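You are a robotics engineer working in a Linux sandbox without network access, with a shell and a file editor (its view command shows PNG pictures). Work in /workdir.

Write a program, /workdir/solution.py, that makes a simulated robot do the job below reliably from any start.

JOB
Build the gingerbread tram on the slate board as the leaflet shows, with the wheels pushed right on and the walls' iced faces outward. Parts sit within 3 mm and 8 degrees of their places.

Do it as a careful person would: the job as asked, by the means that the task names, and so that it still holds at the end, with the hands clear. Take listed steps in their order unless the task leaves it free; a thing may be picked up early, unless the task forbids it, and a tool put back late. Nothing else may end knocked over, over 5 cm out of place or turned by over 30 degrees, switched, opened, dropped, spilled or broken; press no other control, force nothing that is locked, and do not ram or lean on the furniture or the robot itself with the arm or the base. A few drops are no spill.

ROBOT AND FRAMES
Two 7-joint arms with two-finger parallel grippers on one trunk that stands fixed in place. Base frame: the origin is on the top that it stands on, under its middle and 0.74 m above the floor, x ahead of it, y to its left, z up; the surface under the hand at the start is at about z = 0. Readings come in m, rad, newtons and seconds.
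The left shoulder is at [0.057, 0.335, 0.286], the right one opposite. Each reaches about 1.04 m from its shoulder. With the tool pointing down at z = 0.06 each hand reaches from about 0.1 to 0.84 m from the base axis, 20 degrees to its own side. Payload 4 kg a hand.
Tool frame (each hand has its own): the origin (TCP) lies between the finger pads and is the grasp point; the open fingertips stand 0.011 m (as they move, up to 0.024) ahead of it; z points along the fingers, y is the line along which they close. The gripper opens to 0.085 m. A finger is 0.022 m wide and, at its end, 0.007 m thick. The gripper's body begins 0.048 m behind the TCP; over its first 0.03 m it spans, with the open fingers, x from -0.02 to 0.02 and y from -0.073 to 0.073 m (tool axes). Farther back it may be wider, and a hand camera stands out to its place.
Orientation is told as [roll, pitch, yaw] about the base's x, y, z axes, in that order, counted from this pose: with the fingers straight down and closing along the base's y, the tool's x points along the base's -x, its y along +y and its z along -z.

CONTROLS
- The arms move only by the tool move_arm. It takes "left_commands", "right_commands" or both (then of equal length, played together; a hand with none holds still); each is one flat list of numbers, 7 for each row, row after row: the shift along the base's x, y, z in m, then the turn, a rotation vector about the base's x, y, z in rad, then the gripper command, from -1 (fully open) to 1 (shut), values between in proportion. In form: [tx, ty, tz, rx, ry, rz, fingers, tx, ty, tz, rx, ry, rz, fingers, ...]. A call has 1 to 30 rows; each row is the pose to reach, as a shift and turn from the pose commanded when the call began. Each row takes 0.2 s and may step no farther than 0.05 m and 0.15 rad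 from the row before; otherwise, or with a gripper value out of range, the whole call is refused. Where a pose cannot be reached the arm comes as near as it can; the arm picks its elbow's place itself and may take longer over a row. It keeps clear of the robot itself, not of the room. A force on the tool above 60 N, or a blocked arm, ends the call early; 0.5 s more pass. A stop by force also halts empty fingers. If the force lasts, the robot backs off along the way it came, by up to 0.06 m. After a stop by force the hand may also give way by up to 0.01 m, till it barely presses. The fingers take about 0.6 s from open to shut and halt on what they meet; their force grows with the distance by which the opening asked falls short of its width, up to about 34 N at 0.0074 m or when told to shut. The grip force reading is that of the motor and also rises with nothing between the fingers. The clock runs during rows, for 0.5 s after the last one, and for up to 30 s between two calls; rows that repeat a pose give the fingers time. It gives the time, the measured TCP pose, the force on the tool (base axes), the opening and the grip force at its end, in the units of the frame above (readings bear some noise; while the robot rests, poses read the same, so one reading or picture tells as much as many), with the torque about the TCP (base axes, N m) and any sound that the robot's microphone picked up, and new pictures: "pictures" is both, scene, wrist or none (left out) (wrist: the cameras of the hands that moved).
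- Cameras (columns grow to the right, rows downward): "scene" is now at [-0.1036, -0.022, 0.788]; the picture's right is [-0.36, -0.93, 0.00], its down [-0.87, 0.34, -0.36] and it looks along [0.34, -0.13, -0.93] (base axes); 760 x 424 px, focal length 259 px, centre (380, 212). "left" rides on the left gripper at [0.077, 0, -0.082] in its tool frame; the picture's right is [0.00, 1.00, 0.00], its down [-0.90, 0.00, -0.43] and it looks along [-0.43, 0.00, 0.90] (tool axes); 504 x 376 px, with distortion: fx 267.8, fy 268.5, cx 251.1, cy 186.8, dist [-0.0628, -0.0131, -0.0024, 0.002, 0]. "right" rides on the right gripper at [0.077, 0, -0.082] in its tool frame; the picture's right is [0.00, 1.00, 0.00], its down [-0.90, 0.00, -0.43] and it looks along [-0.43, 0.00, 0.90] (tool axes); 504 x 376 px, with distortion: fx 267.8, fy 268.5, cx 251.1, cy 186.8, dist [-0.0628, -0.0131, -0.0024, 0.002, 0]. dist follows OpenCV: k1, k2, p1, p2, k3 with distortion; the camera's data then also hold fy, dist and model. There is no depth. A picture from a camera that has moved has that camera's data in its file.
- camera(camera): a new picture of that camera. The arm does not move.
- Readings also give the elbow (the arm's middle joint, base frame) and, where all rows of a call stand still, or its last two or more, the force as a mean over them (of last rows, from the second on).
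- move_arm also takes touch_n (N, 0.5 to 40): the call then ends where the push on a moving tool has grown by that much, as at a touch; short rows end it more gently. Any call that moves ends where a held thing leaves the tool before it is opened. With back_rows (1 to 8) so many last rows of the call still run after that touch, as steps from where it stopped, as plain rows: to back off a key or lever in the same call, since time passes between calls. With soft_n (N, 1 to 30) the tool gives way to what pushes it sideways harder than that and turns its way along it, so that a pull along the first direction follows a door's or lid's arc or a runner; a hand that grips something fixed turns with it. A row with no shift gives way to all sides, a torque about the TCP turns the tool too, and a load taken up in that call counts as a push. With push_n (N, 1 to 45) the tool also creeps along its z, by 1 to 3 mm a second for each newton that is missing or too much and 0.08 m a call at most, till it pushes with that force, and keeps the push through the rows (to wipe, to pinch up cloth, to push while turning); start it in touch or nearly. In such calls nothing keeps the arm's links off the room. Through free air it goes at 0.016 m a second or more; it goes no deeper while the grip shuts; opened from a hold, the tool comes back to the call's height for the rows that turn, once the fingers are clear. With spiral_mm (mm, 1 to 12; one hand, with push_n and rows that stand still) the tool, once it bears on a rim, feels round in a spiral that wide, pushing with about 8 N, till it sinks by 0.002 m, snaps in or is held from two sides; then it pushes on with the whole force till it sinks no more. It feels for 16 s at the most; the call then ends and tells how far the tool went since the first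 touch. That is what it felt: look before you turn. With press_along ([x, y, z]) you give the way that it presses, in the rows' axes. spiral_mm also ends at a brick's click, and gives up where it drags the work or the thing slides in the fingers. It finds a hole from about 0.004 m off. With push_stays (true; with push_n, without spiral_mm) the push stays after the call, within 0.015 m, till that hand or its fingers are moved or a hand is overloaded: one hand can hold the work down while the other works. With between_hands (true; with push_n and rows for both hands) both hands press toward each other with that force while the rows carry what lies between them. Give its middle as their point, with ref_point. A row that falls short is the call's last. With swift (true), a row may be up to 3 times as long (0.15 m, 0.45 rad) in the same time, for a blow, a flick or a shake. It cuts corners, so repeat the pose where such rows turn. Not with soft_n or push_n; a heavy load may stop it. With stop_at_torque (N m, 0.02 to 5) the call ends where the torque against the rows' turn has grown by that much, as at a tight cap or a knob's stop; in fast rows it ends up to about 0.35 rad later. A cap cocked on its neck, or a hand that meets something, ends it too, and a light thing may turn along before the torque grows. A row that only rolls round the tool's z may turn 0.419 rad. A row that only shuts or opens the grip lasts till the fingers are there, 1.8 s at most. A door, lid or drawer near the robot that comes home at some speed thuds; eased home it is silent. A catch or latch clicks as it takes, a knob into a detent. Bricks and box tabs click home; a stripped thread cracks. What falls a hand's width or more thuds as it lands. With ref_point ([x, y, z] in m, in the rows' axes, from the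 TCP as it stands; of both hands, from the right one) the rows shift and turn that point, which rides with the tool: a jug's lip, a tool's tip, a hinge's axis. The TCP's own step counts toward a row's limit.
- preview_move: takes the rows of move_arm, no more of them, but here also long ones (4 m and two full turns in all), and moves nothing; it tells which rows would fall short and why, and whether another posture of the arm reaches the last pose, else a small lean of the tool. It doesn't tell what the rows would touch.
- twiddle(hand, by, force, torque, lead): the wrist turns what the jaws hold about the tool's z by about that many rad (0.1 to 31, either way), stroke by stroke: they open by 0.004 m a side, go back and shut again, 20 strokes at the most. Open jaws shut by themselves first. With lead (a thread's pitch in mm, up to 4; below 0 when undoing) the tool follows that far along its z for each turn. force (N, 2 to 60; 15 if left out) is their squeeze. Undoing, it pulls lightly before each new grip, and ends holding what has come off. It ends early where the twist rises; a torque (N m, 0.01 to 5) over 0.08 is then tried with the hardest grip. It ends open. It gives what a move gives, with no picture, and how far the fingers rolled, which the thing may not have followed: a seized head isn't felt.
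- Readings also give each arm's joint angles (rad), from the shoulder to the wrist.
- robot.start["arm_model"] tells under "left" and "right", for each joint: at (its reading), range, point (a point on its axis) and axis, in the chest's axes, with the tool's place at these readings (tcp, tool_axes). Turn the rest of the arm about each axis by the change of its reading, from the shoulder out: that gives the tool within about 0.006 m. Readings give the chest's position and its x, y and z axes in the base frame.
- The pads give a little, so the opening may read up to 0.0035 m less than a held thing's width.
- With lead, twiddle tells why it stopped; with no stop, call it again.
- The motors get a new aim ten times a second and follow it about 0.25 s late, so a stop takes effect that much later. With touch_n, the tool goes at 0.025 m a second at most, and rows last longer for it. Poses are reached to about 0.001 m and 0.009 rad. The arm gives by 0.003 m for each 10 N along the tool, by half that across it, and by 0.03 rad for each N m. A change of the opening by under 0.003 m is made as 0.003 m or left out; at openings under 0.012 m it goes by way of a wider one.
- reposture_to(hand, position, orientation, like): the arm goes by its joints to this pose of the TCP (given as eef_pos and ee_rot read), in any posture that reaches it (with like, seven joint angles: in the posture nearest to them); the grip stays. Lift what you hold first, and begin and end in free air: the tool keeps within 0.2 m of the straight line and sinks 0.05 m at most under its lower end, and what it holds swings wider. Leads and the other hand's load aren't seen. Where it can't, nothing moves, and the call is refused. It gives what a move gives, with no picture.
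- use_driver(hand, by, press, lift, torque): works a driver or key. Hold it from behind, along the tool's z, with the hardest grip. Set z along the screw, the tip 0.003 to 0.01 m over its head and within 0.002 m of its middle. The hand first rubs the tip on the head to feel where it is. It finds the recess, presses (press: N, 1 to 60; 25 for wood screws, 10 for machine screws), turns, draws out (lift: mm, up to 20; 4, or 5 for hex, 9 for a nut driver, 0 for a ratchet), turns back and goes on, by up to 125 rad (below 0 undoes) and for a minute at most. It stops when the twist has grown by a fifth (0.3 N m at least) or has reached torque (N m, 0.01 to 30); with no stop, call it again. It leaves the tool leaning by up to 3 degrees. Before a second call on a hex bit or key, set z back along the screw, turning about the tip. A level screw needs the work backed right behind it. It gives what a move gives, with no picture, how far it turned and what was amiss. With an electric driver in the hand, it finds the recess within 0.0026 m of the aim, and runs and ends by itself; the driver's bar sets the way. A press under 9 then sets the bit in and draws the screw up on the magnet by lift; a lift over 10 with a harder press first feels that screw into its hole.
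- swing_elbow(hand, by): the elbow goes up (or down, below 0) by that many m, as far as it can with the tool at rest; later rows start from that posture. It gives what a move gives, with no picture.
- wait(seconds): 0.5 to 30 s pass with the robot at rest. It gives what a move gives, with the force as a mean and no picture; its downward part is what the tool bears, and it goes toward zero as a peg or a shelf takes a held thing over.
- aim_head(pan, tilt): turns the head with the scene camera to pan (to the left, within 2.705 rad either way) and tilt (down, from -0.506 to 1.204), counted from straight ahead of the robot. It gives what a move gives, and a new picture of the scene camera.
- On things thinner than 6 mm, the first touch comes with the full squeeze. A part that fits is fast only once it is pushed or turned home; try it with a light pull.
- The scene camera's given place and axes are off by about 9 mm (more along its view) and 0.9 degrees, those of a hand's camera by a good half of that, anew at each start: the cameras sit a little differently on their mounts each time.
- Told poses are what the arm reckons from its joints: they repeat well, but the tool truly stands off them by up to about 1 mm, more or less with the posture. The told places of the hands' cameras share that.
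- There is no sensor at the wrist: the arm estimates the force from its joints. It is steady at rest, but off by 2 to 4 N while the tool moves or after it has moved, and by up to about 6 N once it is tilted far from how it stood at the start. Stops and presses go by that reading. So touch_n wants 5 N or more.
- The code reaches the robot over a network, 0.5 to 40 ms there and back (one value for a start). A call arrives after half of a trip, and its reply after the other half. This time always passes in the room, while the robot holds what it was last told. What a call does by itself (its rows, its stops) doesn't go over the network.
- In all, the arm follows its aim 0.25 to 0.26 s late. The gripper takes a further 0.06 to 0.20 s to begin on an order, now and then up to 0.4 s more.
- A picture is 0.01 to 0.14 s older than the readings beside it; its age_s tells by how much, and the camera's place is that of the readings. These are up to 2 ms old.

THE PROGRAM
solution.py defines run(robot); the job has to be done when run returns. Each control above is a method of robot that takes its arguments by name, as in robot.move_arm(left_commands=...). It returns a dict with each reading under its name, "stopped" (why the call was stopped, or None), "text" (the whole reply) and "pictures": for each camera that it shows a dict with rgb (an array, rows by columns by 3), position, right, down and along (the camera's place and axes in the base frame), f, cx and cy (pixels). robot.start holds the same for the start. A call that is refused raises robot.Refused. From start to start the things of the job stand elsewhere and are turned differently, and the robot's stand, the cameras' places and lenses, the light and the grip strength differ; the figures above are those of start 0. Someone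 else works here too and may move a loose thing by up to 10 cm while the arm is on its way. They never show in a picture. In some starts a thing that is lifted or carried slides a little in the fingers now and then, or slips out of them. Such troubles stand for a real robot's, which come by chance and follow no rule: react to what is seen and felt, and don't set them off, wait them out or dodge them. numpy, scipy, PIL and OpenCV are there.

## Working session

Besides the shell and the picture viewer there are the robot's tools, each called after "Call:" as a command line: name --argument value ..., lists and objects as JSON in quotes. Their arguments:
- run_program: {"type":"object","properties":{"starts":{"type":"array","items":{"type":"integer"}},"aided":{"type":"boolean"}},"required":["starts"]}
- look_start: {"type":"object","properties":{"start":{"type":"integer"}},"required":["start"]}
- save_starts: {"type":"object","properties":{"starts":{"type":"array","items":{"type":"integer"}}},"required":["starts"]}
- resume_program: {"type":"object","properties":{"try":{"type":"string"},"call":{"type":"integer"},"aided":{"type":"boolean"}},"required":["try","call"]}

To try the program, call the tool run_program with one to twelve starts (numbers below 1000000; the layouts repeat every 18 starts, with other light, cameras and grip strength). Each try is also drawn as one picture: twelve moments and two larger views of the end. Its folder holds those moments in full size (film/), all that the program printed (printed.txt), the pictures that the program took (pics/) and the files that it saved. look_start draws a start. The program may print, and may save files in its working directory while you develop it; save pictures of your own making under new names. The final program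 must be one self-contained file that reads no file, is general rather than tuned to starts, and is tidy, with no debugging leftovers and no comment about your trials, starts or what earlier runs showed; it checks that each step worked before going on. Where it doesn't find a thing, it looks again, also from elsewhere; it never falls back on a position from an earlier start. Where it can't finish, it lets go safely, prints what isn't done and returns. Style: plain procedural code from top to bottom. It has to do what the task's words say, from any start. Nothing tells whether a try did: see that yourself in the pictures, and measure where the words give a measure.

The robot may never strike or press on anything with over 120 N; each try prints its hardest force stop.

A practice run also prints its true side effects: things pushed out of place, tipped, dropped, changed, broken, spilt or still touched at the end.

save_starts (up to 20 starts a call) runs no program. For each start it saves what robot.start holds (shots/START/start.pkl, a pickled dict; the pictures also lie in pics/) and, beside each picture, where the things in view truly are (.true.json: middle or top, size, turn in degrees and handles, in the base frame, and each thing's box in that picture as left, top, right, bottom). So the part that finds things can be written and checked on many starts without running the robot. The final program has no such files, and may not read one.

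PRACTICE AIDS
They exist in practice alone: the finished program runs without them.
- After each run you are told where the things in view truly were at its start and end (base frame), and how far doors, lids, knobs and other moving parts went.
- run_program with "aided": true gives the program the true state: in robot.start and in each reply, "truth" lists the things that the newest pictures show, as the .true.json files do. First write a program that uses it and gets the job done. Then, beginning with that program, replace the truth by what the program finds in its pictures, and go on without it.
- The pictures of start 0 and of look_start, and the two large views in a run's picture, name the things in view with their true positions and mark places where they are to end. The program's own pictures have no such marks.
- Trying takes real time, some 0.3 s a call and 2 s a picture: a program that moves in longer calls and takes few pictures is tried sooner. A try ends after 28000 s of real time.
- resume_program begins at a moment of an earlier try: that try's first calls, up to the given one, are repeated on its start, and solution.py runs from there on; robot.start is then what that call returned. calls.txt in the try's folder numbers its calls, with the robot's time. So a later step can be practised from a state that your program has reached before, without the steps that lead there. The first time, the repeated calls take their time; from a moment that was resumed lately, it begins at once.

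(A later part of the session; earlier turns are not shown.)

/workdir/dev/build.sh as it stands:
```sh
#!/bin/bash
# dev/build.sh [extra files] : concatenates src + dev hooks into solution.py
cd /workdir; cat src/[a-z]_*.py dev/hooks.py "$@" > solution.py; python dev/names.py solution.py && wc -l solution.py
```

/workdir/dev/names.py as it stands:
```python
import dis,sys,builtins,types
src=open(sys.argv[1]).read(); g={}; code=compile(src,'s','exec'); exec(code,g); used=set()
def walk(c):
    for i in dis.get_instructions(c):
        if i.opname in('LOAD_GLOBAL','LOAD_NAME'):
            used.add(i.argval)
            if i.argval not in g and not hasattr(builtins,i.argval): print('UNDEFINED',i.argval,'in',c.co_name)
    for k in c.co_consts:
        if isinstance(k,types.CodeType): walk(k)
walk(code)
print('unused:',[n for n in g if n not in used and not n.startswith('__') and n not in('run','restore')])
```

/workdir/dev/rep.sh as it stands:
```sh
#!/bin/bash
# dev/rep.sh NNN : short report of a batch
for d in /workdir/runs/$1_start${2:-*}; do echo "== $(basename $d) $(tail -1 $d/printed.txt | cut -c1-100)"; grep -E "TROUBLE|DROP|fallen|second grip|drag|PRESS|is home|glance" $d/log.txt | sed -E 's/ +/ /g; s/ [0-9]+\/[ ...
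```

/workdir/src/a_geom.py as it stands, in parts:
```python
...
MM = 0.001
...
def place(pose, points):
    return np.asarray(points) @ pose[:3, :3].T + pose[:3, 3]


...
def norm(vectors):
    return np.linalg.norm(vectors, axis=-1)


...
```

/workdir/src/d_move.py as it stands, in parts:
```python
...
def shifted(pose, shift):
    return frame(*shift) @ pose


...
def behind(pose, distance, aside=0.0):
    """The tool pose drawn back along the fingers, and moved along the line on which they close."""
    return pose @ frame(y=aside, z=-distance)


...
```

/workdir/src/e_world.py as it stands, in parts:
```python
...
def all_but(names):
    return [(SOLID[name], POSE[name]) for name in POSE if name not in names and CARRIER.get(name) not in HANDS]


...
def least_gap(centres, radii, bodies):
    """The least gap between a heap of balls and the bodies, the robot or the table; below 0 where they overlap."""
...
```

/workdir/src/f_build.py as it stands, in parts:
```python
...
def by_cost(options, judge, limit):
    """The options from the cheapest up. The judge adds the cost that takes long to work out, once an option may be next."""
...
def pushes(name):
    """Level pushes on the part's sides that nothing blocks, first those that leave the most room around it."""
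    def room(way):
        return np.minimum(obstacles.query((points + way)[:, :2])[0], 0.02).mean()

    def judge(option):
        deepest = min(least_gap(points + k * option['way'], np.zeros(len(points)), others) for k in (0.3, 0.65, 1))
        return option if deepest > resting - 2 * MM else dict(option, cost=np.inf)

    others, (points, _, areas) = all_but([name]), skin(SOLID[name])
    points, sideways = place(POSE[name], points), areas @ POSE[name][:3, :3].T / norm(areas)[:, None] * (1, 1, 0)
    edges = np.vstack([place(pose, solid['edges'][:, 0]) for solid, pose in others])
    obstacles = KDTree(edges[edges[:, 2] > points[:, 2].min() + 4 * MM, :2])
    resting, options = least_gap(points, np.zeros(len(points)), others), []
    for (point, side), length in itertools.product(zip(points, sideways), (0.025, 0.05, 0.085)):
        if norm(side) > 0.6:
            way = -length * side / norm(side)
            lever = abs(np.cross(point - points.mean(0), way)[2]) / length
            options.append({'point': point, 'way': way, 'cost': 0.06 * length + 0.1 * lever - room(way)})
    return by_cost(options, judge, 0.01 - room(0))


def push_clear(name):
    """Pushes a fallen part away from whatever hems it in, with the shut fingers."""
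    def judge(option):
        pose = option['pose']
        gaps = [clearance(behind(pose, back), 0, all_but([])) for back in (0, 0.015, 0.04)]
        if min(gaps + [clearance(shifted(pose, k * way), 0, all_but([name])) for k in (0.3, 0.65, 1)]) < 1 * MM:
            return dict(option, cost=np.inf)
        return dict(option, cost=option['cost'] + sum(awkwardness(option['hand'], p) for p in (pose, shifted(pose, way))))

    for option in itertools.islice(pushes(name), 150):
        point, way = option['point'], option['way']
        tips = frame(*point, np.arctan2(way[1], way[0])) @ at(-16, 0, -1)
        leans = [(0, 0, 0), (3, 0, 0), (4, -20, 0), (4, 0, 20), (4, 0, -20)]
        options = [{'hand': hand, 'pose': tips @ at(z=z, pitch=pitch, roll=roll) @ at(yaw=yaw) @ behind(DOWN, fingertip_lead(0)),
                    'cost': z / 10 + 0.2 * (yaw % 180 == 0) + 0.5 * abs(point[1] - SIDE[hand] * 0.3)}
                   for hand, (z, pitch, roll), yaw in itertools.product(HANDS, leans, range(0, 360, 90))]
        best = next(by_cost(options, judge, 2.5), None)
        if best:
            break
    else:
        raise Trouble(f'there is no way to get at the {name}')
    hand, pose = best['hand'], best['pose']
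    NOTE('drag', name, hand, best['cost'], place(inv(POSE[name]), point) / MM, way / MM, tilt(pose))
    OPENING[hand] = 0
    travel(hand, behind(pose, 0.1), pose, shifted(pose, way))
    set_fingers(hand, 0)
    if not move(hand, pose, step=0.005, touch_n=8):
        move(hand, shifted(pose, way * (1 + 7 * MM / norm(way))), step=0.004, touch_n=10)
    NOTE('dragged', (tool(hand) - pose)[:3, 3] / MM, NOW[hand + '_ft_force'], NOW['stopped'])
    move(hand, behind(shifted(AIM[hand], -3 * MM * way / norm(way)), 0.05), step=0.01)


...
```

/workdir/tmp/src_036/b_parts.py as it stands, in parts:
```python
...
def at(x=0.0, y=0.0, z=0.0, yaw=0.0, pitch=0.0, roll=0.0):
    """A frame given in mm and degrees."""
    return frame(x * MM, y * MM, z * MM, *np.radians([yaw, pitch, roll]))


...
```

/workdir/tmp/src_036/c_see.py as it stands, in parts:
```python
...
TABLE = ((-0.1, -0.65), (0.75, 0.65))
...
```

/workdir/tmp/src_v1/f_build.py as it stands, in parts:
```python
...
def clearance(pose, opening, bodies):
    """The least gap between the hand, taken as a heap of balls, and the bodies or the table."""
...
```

```bash
cd /workdir && python - <<'EOF'
p='src/f_build.py'; s=open(p).read()
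old=s[s.index("    resting, options = least_gap("):s.index("    return by_cost(options, judge, 0.01 - room(0))")]
new='''    resting, options = least_gap(points, np.zeros(len(points)), others), []
    flanks = {(*(point // 0.012), *side.round(1)): (point, side) for point, side in zip(points, sideways) if norm(side) > 0.6}
    for (point, side), length, slant in itertools.product(flanks.values(), (0.025, 0.05, 0.085), (0, 35, -35)):
        way = place(at(yaw=slant), -length * side / norm(side))
        lever = abs(np.cross(point - points.mean(0), way)[2]) / length
        options.append({'point': point, 'way': way, 'cost': 0.04 * length + 0.1 * lever + 0.002 * bool(slant) - room(way)})
'''
s=s.replace(old,new)
s=s.replace("for option in itertools.islice(pushes(name), 150):","for option in pushes(name):").replace("at(-16, 0, -1)","at(-18, 0, -1)").replace("7 * MM / norm(way)","9 * MM / norm(way)")
s=s.replace("(4, -20, 0), (4, 0, 20), (4, 0, -20)]","(4, -20, 0), (4, 0, 20), (4, 0, -20), (6, 0, 35), (6, 0, -35)]")
s=s.replace('''        gaps = [clearance(behind(pose, back), 0, all_but([])) for back in (0, 0.015, 0.04)]
        if min(gaps + [clearance(shifted(pose, k * way), 0, all_but([name])) for k in (0.3, 0.65, 1)]) < 1 * MM:
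''','''        if (any(clearance(behind(pose, back), 0, all_but([])) < 1 * MM for back in (0, 0.015, 0.04))
                or any(clearance(shifted(pose, k * way), 0, all_but([name])) < 1 * MM for k in (0.4, 0.8, 1.2))):
''')
open(p,'w').write(s)
EOF
dev/build.sh; export OMP_NUM_THREADS=1 OPENBLAS_NUM_THREADS=1; (python tmp/g3.py 1 420 > tmp/o1.txt 2>&1 & python tmp/g3.py 2 420 > tmp/o2.txt 2>&1; wait); cat tmp/o1.txt tmp/o2.txt | grep -c OK;  cat tmp/o1.txt tmp/o2.txt | grep -E "BAD|push|Error" | sort | cut -c1-150
```

```text
unused: []
1797 solution.py
Still running in the background as job /tmp/bash_jobs.1000/bfb4cb773ee5 (pid 8707).
```

```bash
cd /workdir && cat tmp/o1.txt tmp/o2.txt | grep -c OK;  cat tmp/o1.txt tmp/o2.txt | grep -E "BAD|push|Error" | sort | cut -c1-150; tail -n1 tmp/o1.txt tmp/o2.txt; pkill -f g3.py
```

```text
113
BAD start11 side wall 2 rest 0 at -17,-103 yaw 5 ['push-24,-2', 'push-24,-2', 'push24,2'] 8s
BAD start14 roof rest 1 at -24,-63 yaw 1 ['push24,0', 'push24,0', 'push24,0'] 20s
OK  start10 roof rest 1 at 5,97 yaw -2 ['push-13,21', 'grip1+pass'] 8s
OK  start11 roof rest 1 at 4,63 yaw -10 ['push-24,4', 'push-24,4', 'grip1+pass'] 23s
OK  start11 side wall 2 rest 0 at 14,-107 yaw -1 ['push24,0', 'push24,0', 'grip8+pass'] 7s
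OK  start12 roof rest 1 at 5,61 yaw -1 ['push-24,0', 'push-24,0', 'grip1+pass'] 28s
OK  start13 roof rest 0 at 0,60 yaw -10 ['push-24,4', 'push-24,4', 'grip2'] 36s
OK  start13 sign 2 rest 2 at 48,43 yaw -56 ['push84,-2', 'grip0+pass'] 20s
OK  start16 end wall 1 rest 1 at -73,50 yaw 125 ['push-68,-49', 'grip0+pass'] 5s
OK  start16 roof rest 0 at -6,58 yaw 6 ['push24,2', 'push24,2', 'grip1'] 22s
OK  start16 roof rest 1 at -6,-63 yaw 2 ['push-24,0', 'grip1+pass'] 16s
OK  start16 side wall 2 rest 2 at -32,43 yaw 4 ['push-24,-2', 'grip2'] 33s
OK  start6 pantograph rest 1 at 69,-40 yaw 31 ['push-42,-25', 'grip5+pass'] 16s
OK  start6 roof rest 1 at -16,-64 yaw -2 ['push-24,0', 'grip1+pass'] 15s
OK  start8 sign 1 rest 0 at -41,-50 yaw 135 ['push-17,-17', 'grip0'] 36s
OK  start9 roof rest 1 at 0,99 yaw 1 ['push-14,20', 'grip2+pass'] 10s
==> tmp/o1.txt <==
OK  start10 side wall 1 rest 2 at 20,-62 yaw -5 ['grip0'] 1s

==> tmp/o2.txt <==
OK  start14 side wall 1 rest 2 at -26,-50 yaw 5 ['grip0'] 1s
```

```bash
cd /workdir && python - <<'EOF'
p='src/f_build.py'; s=open(p).read()
s=s.replace("'cost': 0.04 * length +","'cost': 0.012 * length +")
s=s.replace("for option in pushes(name):","for option in itertools.islice(pushes(name), 100):")
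s=s.replace("""        options.append({'point': point, 'way': way, 'cost'""","""        if np.all((point + 2 * way)[:2].clip(*TABLE) == (point + 2 * way)[:2]):
            options.append({'point': point, 'way': way, 'cost'""")
open(p,'w').write(s)
EOF
dev/build.sh; export OMP_NUM_THREADS=1 OPENBLAS_NUM_THREADS=1; (timeout 400 python tmp/g3.py 1 330 > tmp/o1.txt 2>&1 & timeout 400 python tmp/g3.py 2 330 > tmp/o2.txt 2>&1; wait); cat tmp/o1.txt tmp/o2.txt | grep -c OK;  cat tmp/o1.txt tmp/o2.txt | grep -E "BAD|push.*push|Error" | sort | cut -c1-150; dev/build.sh dev/x7.py
```

```text
unused: []
1798 solution.py
96
BAD start14 roof rest 1 at -24,-63 yaw 1 ['push24,0', 'push24,0', 'push24,0'] 22s
OK  start11 side wall 2 rest 0 at 14,-107 yaw -1 ['push24,0', 'push24,0', 'grip8+pass'] 8s
unused: []
1840 solution.py
```

Call:
run_program --starts '[1,7,9,15]'

```text
start 1: the program ran to its end; ended at 2353 s after 1080 calls; force stops 0; side effects: none; picture: runs/041_start1/film.png
truly, at the start (base frame, m): slate board middle [0.379, 0.061, 0.03], turned -88.0 degrees; chocolate wheel middle [0.177, 0.246, 0.02], turned -103.0 degrees; chocolate wheel middle [0.226, 0.235, 0.02], turned -103.0 degrees; chocolate wheel middle [0.161, 0.178, 0.02], turned -103.0 degrees; chocolate wheel middle [0.21, 0.167, 0.02], turned -103.0 degrees; gingerbread floor middle [0.11, -0.084, 0.012], turned -80.0 degrees; gingerbread end wall middle [0.428, 0.363, 0.053], turned -104.0 degrees; gingerbread end wall middle [0.399, 0.246, 0.053], turned -104.0 degrees; gingerbread side wall middle [0.463, -0.245, 0.036], turned -77.0 degrees; gingerbread side wall middle [0.514, -0.233, 0.036], turned -77.0 degrees; gingerbread roof middle [0.31, -0.245, 0.01],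 turned -155.0 degrees; marzipan sign middle [0.277, -0.003, 0.009], turned -68.0 degrees; marzipan sign middle [0.197, 0.087, 0.009], turned -179.0 degrees; chocolate pantograph middle [0.232, 0.364, 0.033], turned -115.0 degrees; biscuit holder middle [0.488, -0.239, 0.01], turned -77.0 degrees; biscuit holder middle [0.414, 0.305, 0.011], turned -104.0 degrees
truly, at the end (base frame, m): slate board middle [0.378, 0.06, 0.03], turned -89.0 degrees; gingerbread floor middle [0.378, 0.06, 0.058], turned 91.0 degrees; gingerbread end wall middle [0.47, 0.109, 0.012], turned -61.0 degrees; gingerbread end wall middle [0.379, -0.009, 0.087], turned 1.0 degrees; gingerbread side wall middle [0.354, 0.06, 0.086], turned -87.0 degrees; gingerbread side wall middle [0.401, 0.061, 0.086], turned 91.0 degrees; gingerbread roof middle [0.377, 0.061, 0.126], turned -88.0 degrees; marzipan sign middle [0.379, -0.009, 0.131], turned 2.0 degrees; marzipan sign middle [0.375, 0.131, 0.131], turned -178.0 degrees; chocolate pantograph middle [0.377, 0.062, 0.148], turned 91.0 degrees; biscuit holder middle [0.232, 0.364, 0.01], turned -115.0 degrees
Trying the wheel 3 again: the held thing left the tool (harness)
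Trying the wheel 4 again: the held thing left the tool (harness)
Trying the side wall 1 again: the held thing left the tool (harness)
Trying the roof again: the held thing left the tool (harness)
Trying the roof again: the roof was hemmed in
Trying the roof again: the roof was hemmed in
Trying the roof again: the roof was hemmed in
Trying the roof again: the roof was hemmed in
Trying the sign 1 again: the held thing left the tool (harness)
Trying the sign 2 again: the held thing left the tool (harness)
Trying the pantograph again: the held thing left the tool (harness)
The tram is built.

start 7: the program ran to its end; ended at 4422 s after 1309 calls; force stops 0; side effects: none; picture: runs/041_start7/film.png
truly, at the start (base frame, m): slate board middle [0.283, 0.033, 0.03], turned 1.0 degrees; chocolate wheel middle [0.187, 0.314, 0.02], turned -70.0 degrees; chocolate wheel middle [0.234, 0.331, 0.02], turned -70.0 degrees; chocolate wheel middle [0.211, 0.248, 0.02], turned -70.0 degrees; chocolate wheel middle [0.258, 0.265, 0.02], turned -70.0 degrees; gingerbread floor middle [0.057, -0.154, 0.012], turned 84.0 degrees; gingerbread end wall middle [0.365, 0.354, 0.053], turned -102.0 degrees; gingerbread end wall middle [0.34, 0.236, 0.053], turned -102.0 degrees; gingerbread side wall middle [0.305, -0.157, 0.036], turned -92.0 degrees; gingerbread side wall middle [0.357, -0.159, 0.036], turned -92.0 degrees; gingerbread roof middle [0.254, -0.364, 0.01], turned -24.0 degrees; marzipan sign middle [0.202, 0.152, 0.009], turned -143.0 degrees; marzipan sign middle [0.056, 0.086, 0.009], turned 92.0 degrees; chocolate pantograph middle [0.315, 0.453, 0.033], turned -64.0 degrees; biscuit holder middle [0.315, 0.453, 0.01], turned -64.0 degrees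; biscuit holder middle [0.352, 0.295, 0.011], turned -102.0 degrees
truly, at the end (base frame, m): slate board middle [0.283, 0.033, 0.03], turned 1.0 degrees; chocolate wheel middle [0.316, 0.014, 0.03], turned -179.0 degrees; chocolate wheel middle [0.252, 0.013, 0.03], turned 1.0 degrees; gingerbread floor middle [0.283, 0.033, 0.058], turned 1.0 degrees; gingerbread end wall middle [0.551, 0.036, 0.045], turned 90.0 degrees; gingerbread end wall middle [0.5, 0.031, 0.003], turned -98.0 degrees; gingerbread side wall middle [0.482, 0.057, 0.037], turned -180.0 degrees; gingerbread side wall middle [0.482, 0.013, 0.037], turned -1.0 degrees; gingerbread roof middle [0.478, 0.039, 0.077], turned -2.0 degrees; marzipan sign middle [0.334, 0.157, 0.009], turned 96.0 degrees; marzipan sign middle [0.056, 0.086, 0.009], turned 92.0 degrees; chocolate pantograph middle [0.315, 0.453, 0.033], turned -64.0 degrees; biscuit holder middle [0.315, 0.453, 0.01], turned -64.0 degrees
Trying the wheel 2 again: the held thing left the tool (harness)
Trying the floor again: the held thing left the tool (harness)
Trying the side wall 1 again: the held thing left the tool (harness)
Trying the side wall 1 again: the side wall 1 was hemmed in
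Trying the side wall 1 again: stopped in row 3 (left hand): the held thing left the tool; the commanded pose is now the measured one
Trying the sign 1 again: the sign 1 has been moved
Trying the sign 1 again: the held thing left the tool (harness)
Trying the sign 1 again: the sign 1 does not go in
No picture from there: no hand gets there
Trying the sign 1 again: the board is nowhere to be seen
No picture from there: no hand gets there
Trying the sign 1 again: the board is nowhere to be seen
No picture from there: no hand gets there
Trying the sign 1 again: the board is nowhere to be seen
No picture from there: no hand gets there
Trying the sign 1 again: the board is nowhere to be seen
Stopping: the sign 1 could not be set in
Not done: sign 1, sign 2, pantograph

start 9: the program ran to its end; ended at 1311 s after 629 calls; force stops 0; side effects: none; picture: runs/041_start9/film.png
truly, at the start (base frame, m): slate board middle [0.332, -0.037, 0.03], turned -102.0 degrees; chocolate wheel middle [0.256, 0.208, 0.02], turned -90.0 degrees; chocolate wheel middle [0.306, 0.208, 0.02], turned -90.0 degrees; chocolate wheel middle [0.256, 0.138, 0.02], turned -90.0 degrees; chocolate wheel middle [0.306, 0.138, 0.02], turned -90.0 degrees; gingerbread floor middle [0.089, -0.163, 0.012], turned -10.0 degrees; gingerbread end wall middle [0.434, 0.273, 0.053], turned -67.0 degrees; gingerbread end wall middle [0.481, 0.163, 0.053], turned -67.0 degrees; gingerbread side wall middle [0.482, -0.283, 0.036], turned -106.0 degrees; gingerbread side wall middle [0.532, -0.298, 0.036], turned -106.0 degrees; gingerbread roof middle [0.264, -0.433, 0.01], turned 25.0 degrees; marzipan sign middle [0.454, 0.059, 0.009], turned -164.0 degrees; marzipan sign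 middle [0.347, -0.207, 0.009], turned -15.0 degrees; chocolate pantograph middle [0.345, 0.303, 0.033], turned -84.0 degrees; biscuit holder middle [0.507, -0.291, 0.01], turned -106.0 degrees; biscuit holder middle [0.458, 0.218, 0.011], turned -67.0 degrees
truly, at the end (base frame, m): slate board middle [0.332, -0.037, 0.03], turned -102.0 degrees; gingerbread floor middle [0.332, -0.037, 0.058], turned -102.0 degrees; gingerbread end wall middle [0.346, 0.032, 0.087], turned 168.0 degrees; gingerbread end wall middle [0.318, -0.105, 0.087], turned -12.0 degrees; gingerbread side wall middle [0.31, -0.031, 0.086], turned -102.0 degrees; gingerbread side wall middle [0.355, -0.041, 0.086], turned 78.0 degrees; gingerbread roof middle [0.332, -0.036, 0.126], turned 78.0 degrees; marzipan sign middle [0.346, 0.032, 0.131], turned 168.0 degrees; marzipan sign middle [0.318, -0.105, 0.131], turned 168.0 degrees; chocolate pantograph middle [0.332, -0.036, 0.148], turned 78.0 degrees
Trying the floor again: the held thing left the tool (harness)
Trying the sign 1 again: the held thing left the tool (harness)
Trying the sign 2 again: the held thing left the tool (harness)
Trying the pantograph again: the held thing left the tool (harness)
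The tram is built.

start 15: the program ran to its end; ended at 1090 s after 508 calls; force stops 0; side effects: none; picture: runs/041_start15/film.png
truly, at the start (base frame, m): slate board middle [0.362, -0.038, 0.03], turned -85.0 degrees; chocolate wheel middle [0.25, 0.225, 0.02], turned -120.0 degrees; chocolate wheel middle [0.293, 0.2, 0.02], turned -120.0 degrees; chocolate wheel middle [0.215, 0.164, 0.02], turned -120.0 degrees; chocolate wheel middle [0.259, 0.14, 0.02], turned -120.0 degrees; gingerbread floor middle [0.184, -0.136, 0.012], turned -112.0 degrees; gingerbread end wall middle [0.401, 0.283, 0.053], turned -64.0 degrees; gingerbread end wall middle [0.455, 0.176, 0.053], turned -64.0 degrees; gingerbread side wall middle [0.444, -0.32, 0.036], turned -105.0 degrees; gingerbread side wall middle [0.495, -0.333, 0.036], turned -105.0 degrees; gingerbread roof middle [0.325, -0.331, 0.01], turned -100.0 degrees; marzipan sign middle [0.174, 0.004, 0.009], turned 34.0 degrees; marzipan sign middle [0.471, -0.089, 0.009], turned 51.0 degrees; chocolate pantograph middle [0.307, 0.343, 0.033], turned -58.0 degrees; biscuit holder middle [0.428, 0.229, 0.011], turned -64.0 degrees; leaflet middle [0.681, 0.042, 0.133], turned -85.0 degrees
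truly, at the end (base frame, m): slate board middle [0.362, -0.038, 0.03], turned -85.0 degrees; chocolate wheel middle [0.34, -0.008, 0.03], turned 95.0 degrees; chocolate wheel middle [0.345, -0.072, 0.03], turned 95.0 degrees; gingerbread floor middle [0.362, -0.038, 0.058], turned -85.0 degrees; gingerbread end wall middle [0.355, 0.032, 0.087], turned -175.0 degrees; gingerbread end wall middle [0.368, -0.108, 0.087], turned 5.0 degrees; gingerbread side wall middle [0.433, -0.206, 0.013], turned -122.0 degrees; gingerbread side wall middle [0.495, -0.334, 0.036], turned -106.0 degrees; gingerbread roof middle [0.325, -0.331, 0.01], turned -99.0 degrees; marzipan sign middle [0.174, 0.004, 0.009], turned 34.0 degrees; marzipan sign middle [0.471, -0.089, 0.009], turned 51.0 degrees; chocolate pantograph middle [0.307, 0.343, 0.033], turned -58.0 degrees; biscuit holder middle [0.307, 0.343, 0.01], turned -58.0 degrees
Trying the wheel 2 again: the held thing left the tool (harness)
Trying the end wall 2 again: the held thing left the tool (harness)
Trying the side wall 1 again: the held thing left the tool (harness)
Trying the side wall 1 again: there is no way to get at the side wall 1
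Trying the side wall 1 again: the left arm cannot get there
Trying the side wall 1 again: the left arm cannot get there
Trying the side wall 1 again: stopped in row 4 (left hand): the held thing left the tool; the commanded pose is now the measured one
Trying the side wall 1 again: there is no way to get at the side wall 1
Trying the side wall 1 again: stopped in row 4 (left hand): the held thing left the tool; the commanded pose is now the measured one
Stopping: the side wall 1 could not be set in
Not done: side wall 1, side wall 2, roof, sign 1, sign 2, pantograph
```

```bash
cd /workdir && dev/rep.sh 041 1 70 | grep -v -E "is home|glance" | cut -c1-150 | tail -32
```

```text
[564] drag roof right 0.223 [88. 0. 3.31] [ 0.37 -25. 0. ] 0.000
[572] dragged [ 0.1 -31.85 2.4 ] [0.2, 4.4, 3.4] None
[573] TROUBLE roof the roof was hemmed in
[598] fallen roof (0.34, 241) [417.17 92.38 6.97] up [ 0.06 -0.12 -0.99]
[613] fallen roof (0.9, 2017) [296.22 51.32 27.3 ] up [ 0.02 -0.03 1. ]
[613] drag roof left 0.329 [88. -0. 3.31] [-0.83 24.99 0. ] 0.000
[621] dragged [-1.11 33.13 0.79] [0.4, -0.5, 1.5] None
[622] TROUBLE roof the roof was hemmed in
[648] fallen roof (0.32, 215) [423.03 90.52 4.72] up [ 0.08 -0.03 -1. ]
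[663] fallen roof (0.92, 1934) [297.1 73.18 27.03] up [ 0.02 -0.03 1. ]
[663] drag roof right 0.329 [88. 0. 3.31] [-0.31 25. 0. ] 0.000
[670] dragged [-0.16 33.81 -0.02] [-0.3, -0.9, 0.1] None
[671] TROUBLE roof the roof was hemmed in
[698] fallen roof (0.29, 237) [428.35 107.05 25.09] up [ 0.38 0.04 -0.92]
[713] fallen roof (0.91, 1829) [297.01 95.65 26.83] up [0.03 0. 1. ]
[713] drag roof left 0.352 [88. 0. 3.31] [-0.19 25. 0. ] 0.000
[721] dragged [-0.36 33.69 0.12] [0.6, 0.1, 0.1] None
[722] TROUBLE roof the roof was hemmed in
[748] fallen roof (0.32, 255) [428.43 106.76 25.33] up [-0.38 -0.03 -0.92]
[763] fallen roof (0.94, 1502) [294.99 106.5 19.58] up [-0. -0.34 0.94]
[811] DROP sign 1 move_arm [198.1 87.2 41.8] board [ 30.42 178.96 41.32]
[811] TROUBLE sign 1 the held thing left the tool (harness)
[834] fallen sign 1 (0.95, 248) [198.81 87.01 8.94] up [-0. 0.02 1. ]
[884] DROP sign 2 move_arm [437.7 -8.7 207.2] board [-69.38 -57.26 206.93]
[884] TROUBLE sign 2 the held thing left the tool (harness)
[911] fallen sign 2 (0.97, 202) [437.23 -9.72 23.85] up [-0.01 -0.07 1. ]
[947] DROP short sign 2
[970] DROP pantograph reposture_to [283.3 116.9 269.9] board [ 58.34 93.92 269.53]
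[970] TROUBLE pantograph the held thing left the tool (harness)
[997] fallen pantograph (0.26, 171) [466.9 98.41 39.1 ] up [0.12 0.99 0.01]
[1011] fallen pantograph (0.98, 586) [262.71 112.41 3.22] up [ 0.03 -1. -0.02]
[1023] second grip ('right', 2, 0, 0, 0, 180) 0.614 1.131
```

View /workdir/runs/041_start1/film.png

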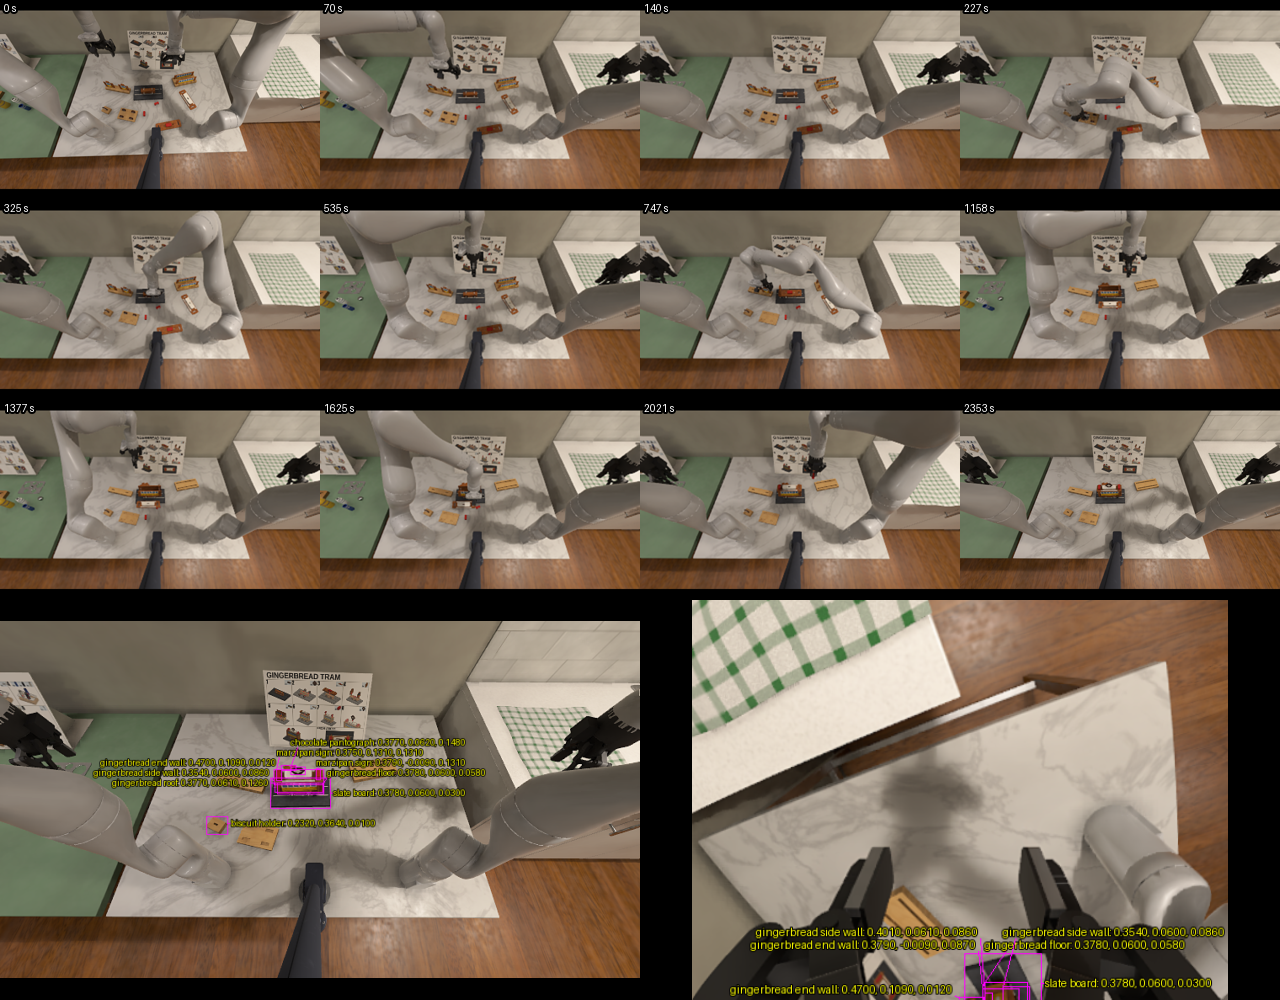

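```bash
cd /workdir && awk -F'[][ ]' '$2>=335 && $2<=540' runs/041_start1/log.txt | grep -E "place \[|CHECK|DROP|TROUBLE|fallen|grip|spot board" | sed -E 's/ +/ /g; s/ \[\(.*//; s/place \[[^]]*\]/place/' | cut -c1-110; ls runs/041_start1/s{3[5-9],4}*.jpg | sed 's/.*\///' | tr '\n' ' '
```

```text
[335 705/488] place [-0.03 -0.05 0.19 -0.06 -0.2 -0.57] 0.902 588
[341 714/496] place [ 0.01 -0.03 0.16 -0.05 -0.23 -1.16] 0.847 564
[341 714/496] DROP short end wall 1
[348 722/501] place [ 0.4 0.08 0.22 -0.16 -0.62 -3.51] 0.770 359
[348 722/501] CHECK end wall 1 [ 0.03 0.19 -0.73 0.34 2.45 1.18] 0.963 360 True
[348 722/503] grip end wall 2 ('right', 0, 0, 0, 0, 180) 0.356 True [ 0. 0. 51.55]
[365 766/526] spot board [ 0.55 0.75 0.36 3.26 5.68 -5. ] 0.970 545
[367 768/530] place [-0.01 0.13 0.5 0.44 -0.27 -0.64] 0.925 405
[369 771/533] place [-0.04 0.14 0.5 0.26 0.37 -1.01] 0.929 527
[375 780/539] place [-0.07 0.12 0.45 0.44 0.09 -0.6 ] 0.830 477
[382 789/546] place [-0.49 0.09 0.39 -0.4 0.05 -0.66] 0.800 244
[382 789/546] CHECK end wall 2 [ 0.21 0.06 -0.92 3.43 0.89 -0.8 ] 0.902 452 True
[382 789/548] grip side wall 1 ('right', 0, 0, 0, 0, 0) 0.518 True [ 0. 0. 62.97]
[398 814/566] spot board [-0.01 -0.16 -0.16 1.12 -5.34 1.61] 0.909 756
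[400 816/570] place [-0.01 0.05 -0.13 0.34 0.26 -2.63] 0.875 342
[403 821/573] DROP side wall 1 move_arm [409.7 61.5 228. ] board [ 0.9 -32.84 227.74]
[403 821/573] TROUBLE side wall 1 the held thing left the tool (harness)
[432 875/630] fallen side wall 1 (0.69, 733) [447.28 59.96 95.71] up [0.23 0.39 0.89]
[432 875/632] grip side wall 1 ('right', 0, 0, 0, 0, 180) 1.123 True [ 0. 0. 62.97]
[447 916/652] spot board [ 0.24 0.4 -0.42 1. 4.23 -0.4 ] 0.791 507
[449 918/654] place [ 0.18 -0.25 -0.34 3.26 0.46 2.17] 0.591 234
[453 925/662] place [ 0.13 -0.33 -0.36 3.31 0.54 0.87] 0.519 259
[459 936/674] place [ 0.17 -0.17 -0.28 2.57 0.28 2.17] 0.473 238
[467 954/686] place [-0.07 -0.4 -0.33 2.86 1.38 2.37] 0.325 86
[467 954/686] CHECK side wall 1 [ 0.02 -0.75 0.37 10.46 1.53 10.66] 0.777 351 True
[467 954/687] grip side wall 2 ('right', 0, 0, 0, 0, 0) 0.043 True [ 0. 0. 62.97]
[483 985/707] spot board [ 0.07 0.38 -0.82 5.93 -3.17 0.38] 0.713 635
[485 987/711] place [-0.18 0.11 0. 0.55 -0.63 -3.26] 0.616 197
[489 994/719] place [-0.1 -0.14 -0.15 2.21 -0.33 -1.55] 0.556 214
[496 1007/733] place [-0.14 0.07 -0.03 0.94 -0.43 -3.32] 0.459 210
[496 1007/733] DROP short side wall 2
[504 1023/744] place [-0.67 -0.49 -0.14 3.34 -2.72 -2.96] 0.386 66
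[504 1023/744] CHECK side wall 2 [-0.09 0.76 0.41 14.26 -1.93 0.13] 0.974 411 True
[504 1023/747] grip roof ('left', 0, 1, 0, 0, 0) 0.305 True [ 0. 0. 29.82]
[522 1063/768] DROP roof move_arm [294.8 58.8 218.2] board [ 0.01 85.12 216.9 ]
[522 1063/768] TROUBLE roof the held thing left the tool (harness)
s356_end_wall_2_pick.jpg s369_end_wall_2_place.jpg s375_end_wall_2_place.jpg s382_end_wall_2_check.jpg s389_side_wall_1_pick.jpg s404_side_wall_1_trouble.jpg s419_around.jpg s432_around.jpg s432_side_wall_1_close.jpg s432_side_wall_1_fallen.jpg s453_side_wall_1_place.jpg s459_side_wall_1_place.jpg s467_side_wall_1_check.jpg s474_side_wall_2_pick.jpg s489_side_wall_2_place.jpg s496_side_wall_2_place.jpg 
```

```bash
cd /workdir; ls; wc -l src/*.py; cat dev/build.sh; cat dev/rep.sh
```

```text
__pycache__
dev
pics
runs
shots
solution.py
src
start0
tmp
  280 src/a_geom.py
  103 src/b_parts.py
  223 src/c_see.py
  194 src/d_move.py
  329 src/e_world.py
  630 src/f_build.py
 1759 total
#!/bin/bash
# dev/build.sh [extra files] : concatenates src + dev hooks into solution.py
cd /workdir; cat src/[a-z]_*.py dev/hooks.py "$@" > solution.py; python dev/names.py solution.py && wc -l solution.py
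#!/bin/bash
# dev/rep.sh NNN : short report of a batch
for d in /workdir/runs/$1_start${2:-*}; do echo "== $(basename $d) $(tail -1 $d/printed.txt | cut -c1-100)"; grep -E "TROUBLE|DROP|fallen|second grip|drag|PRESS|is home|glance" $d/log.txt | sed -E 's/ +/ /g; s/ [0-9]+\/[0-9]+\]/]/; s/(\[\([^)]*\), \([^)]*\), \([^)]*\), \([^)]*\)), [^]]*\]/\1]/' | sed -E "s/ \[\(.*//" | cut -c1-170 | head -${3:-30}; done
```

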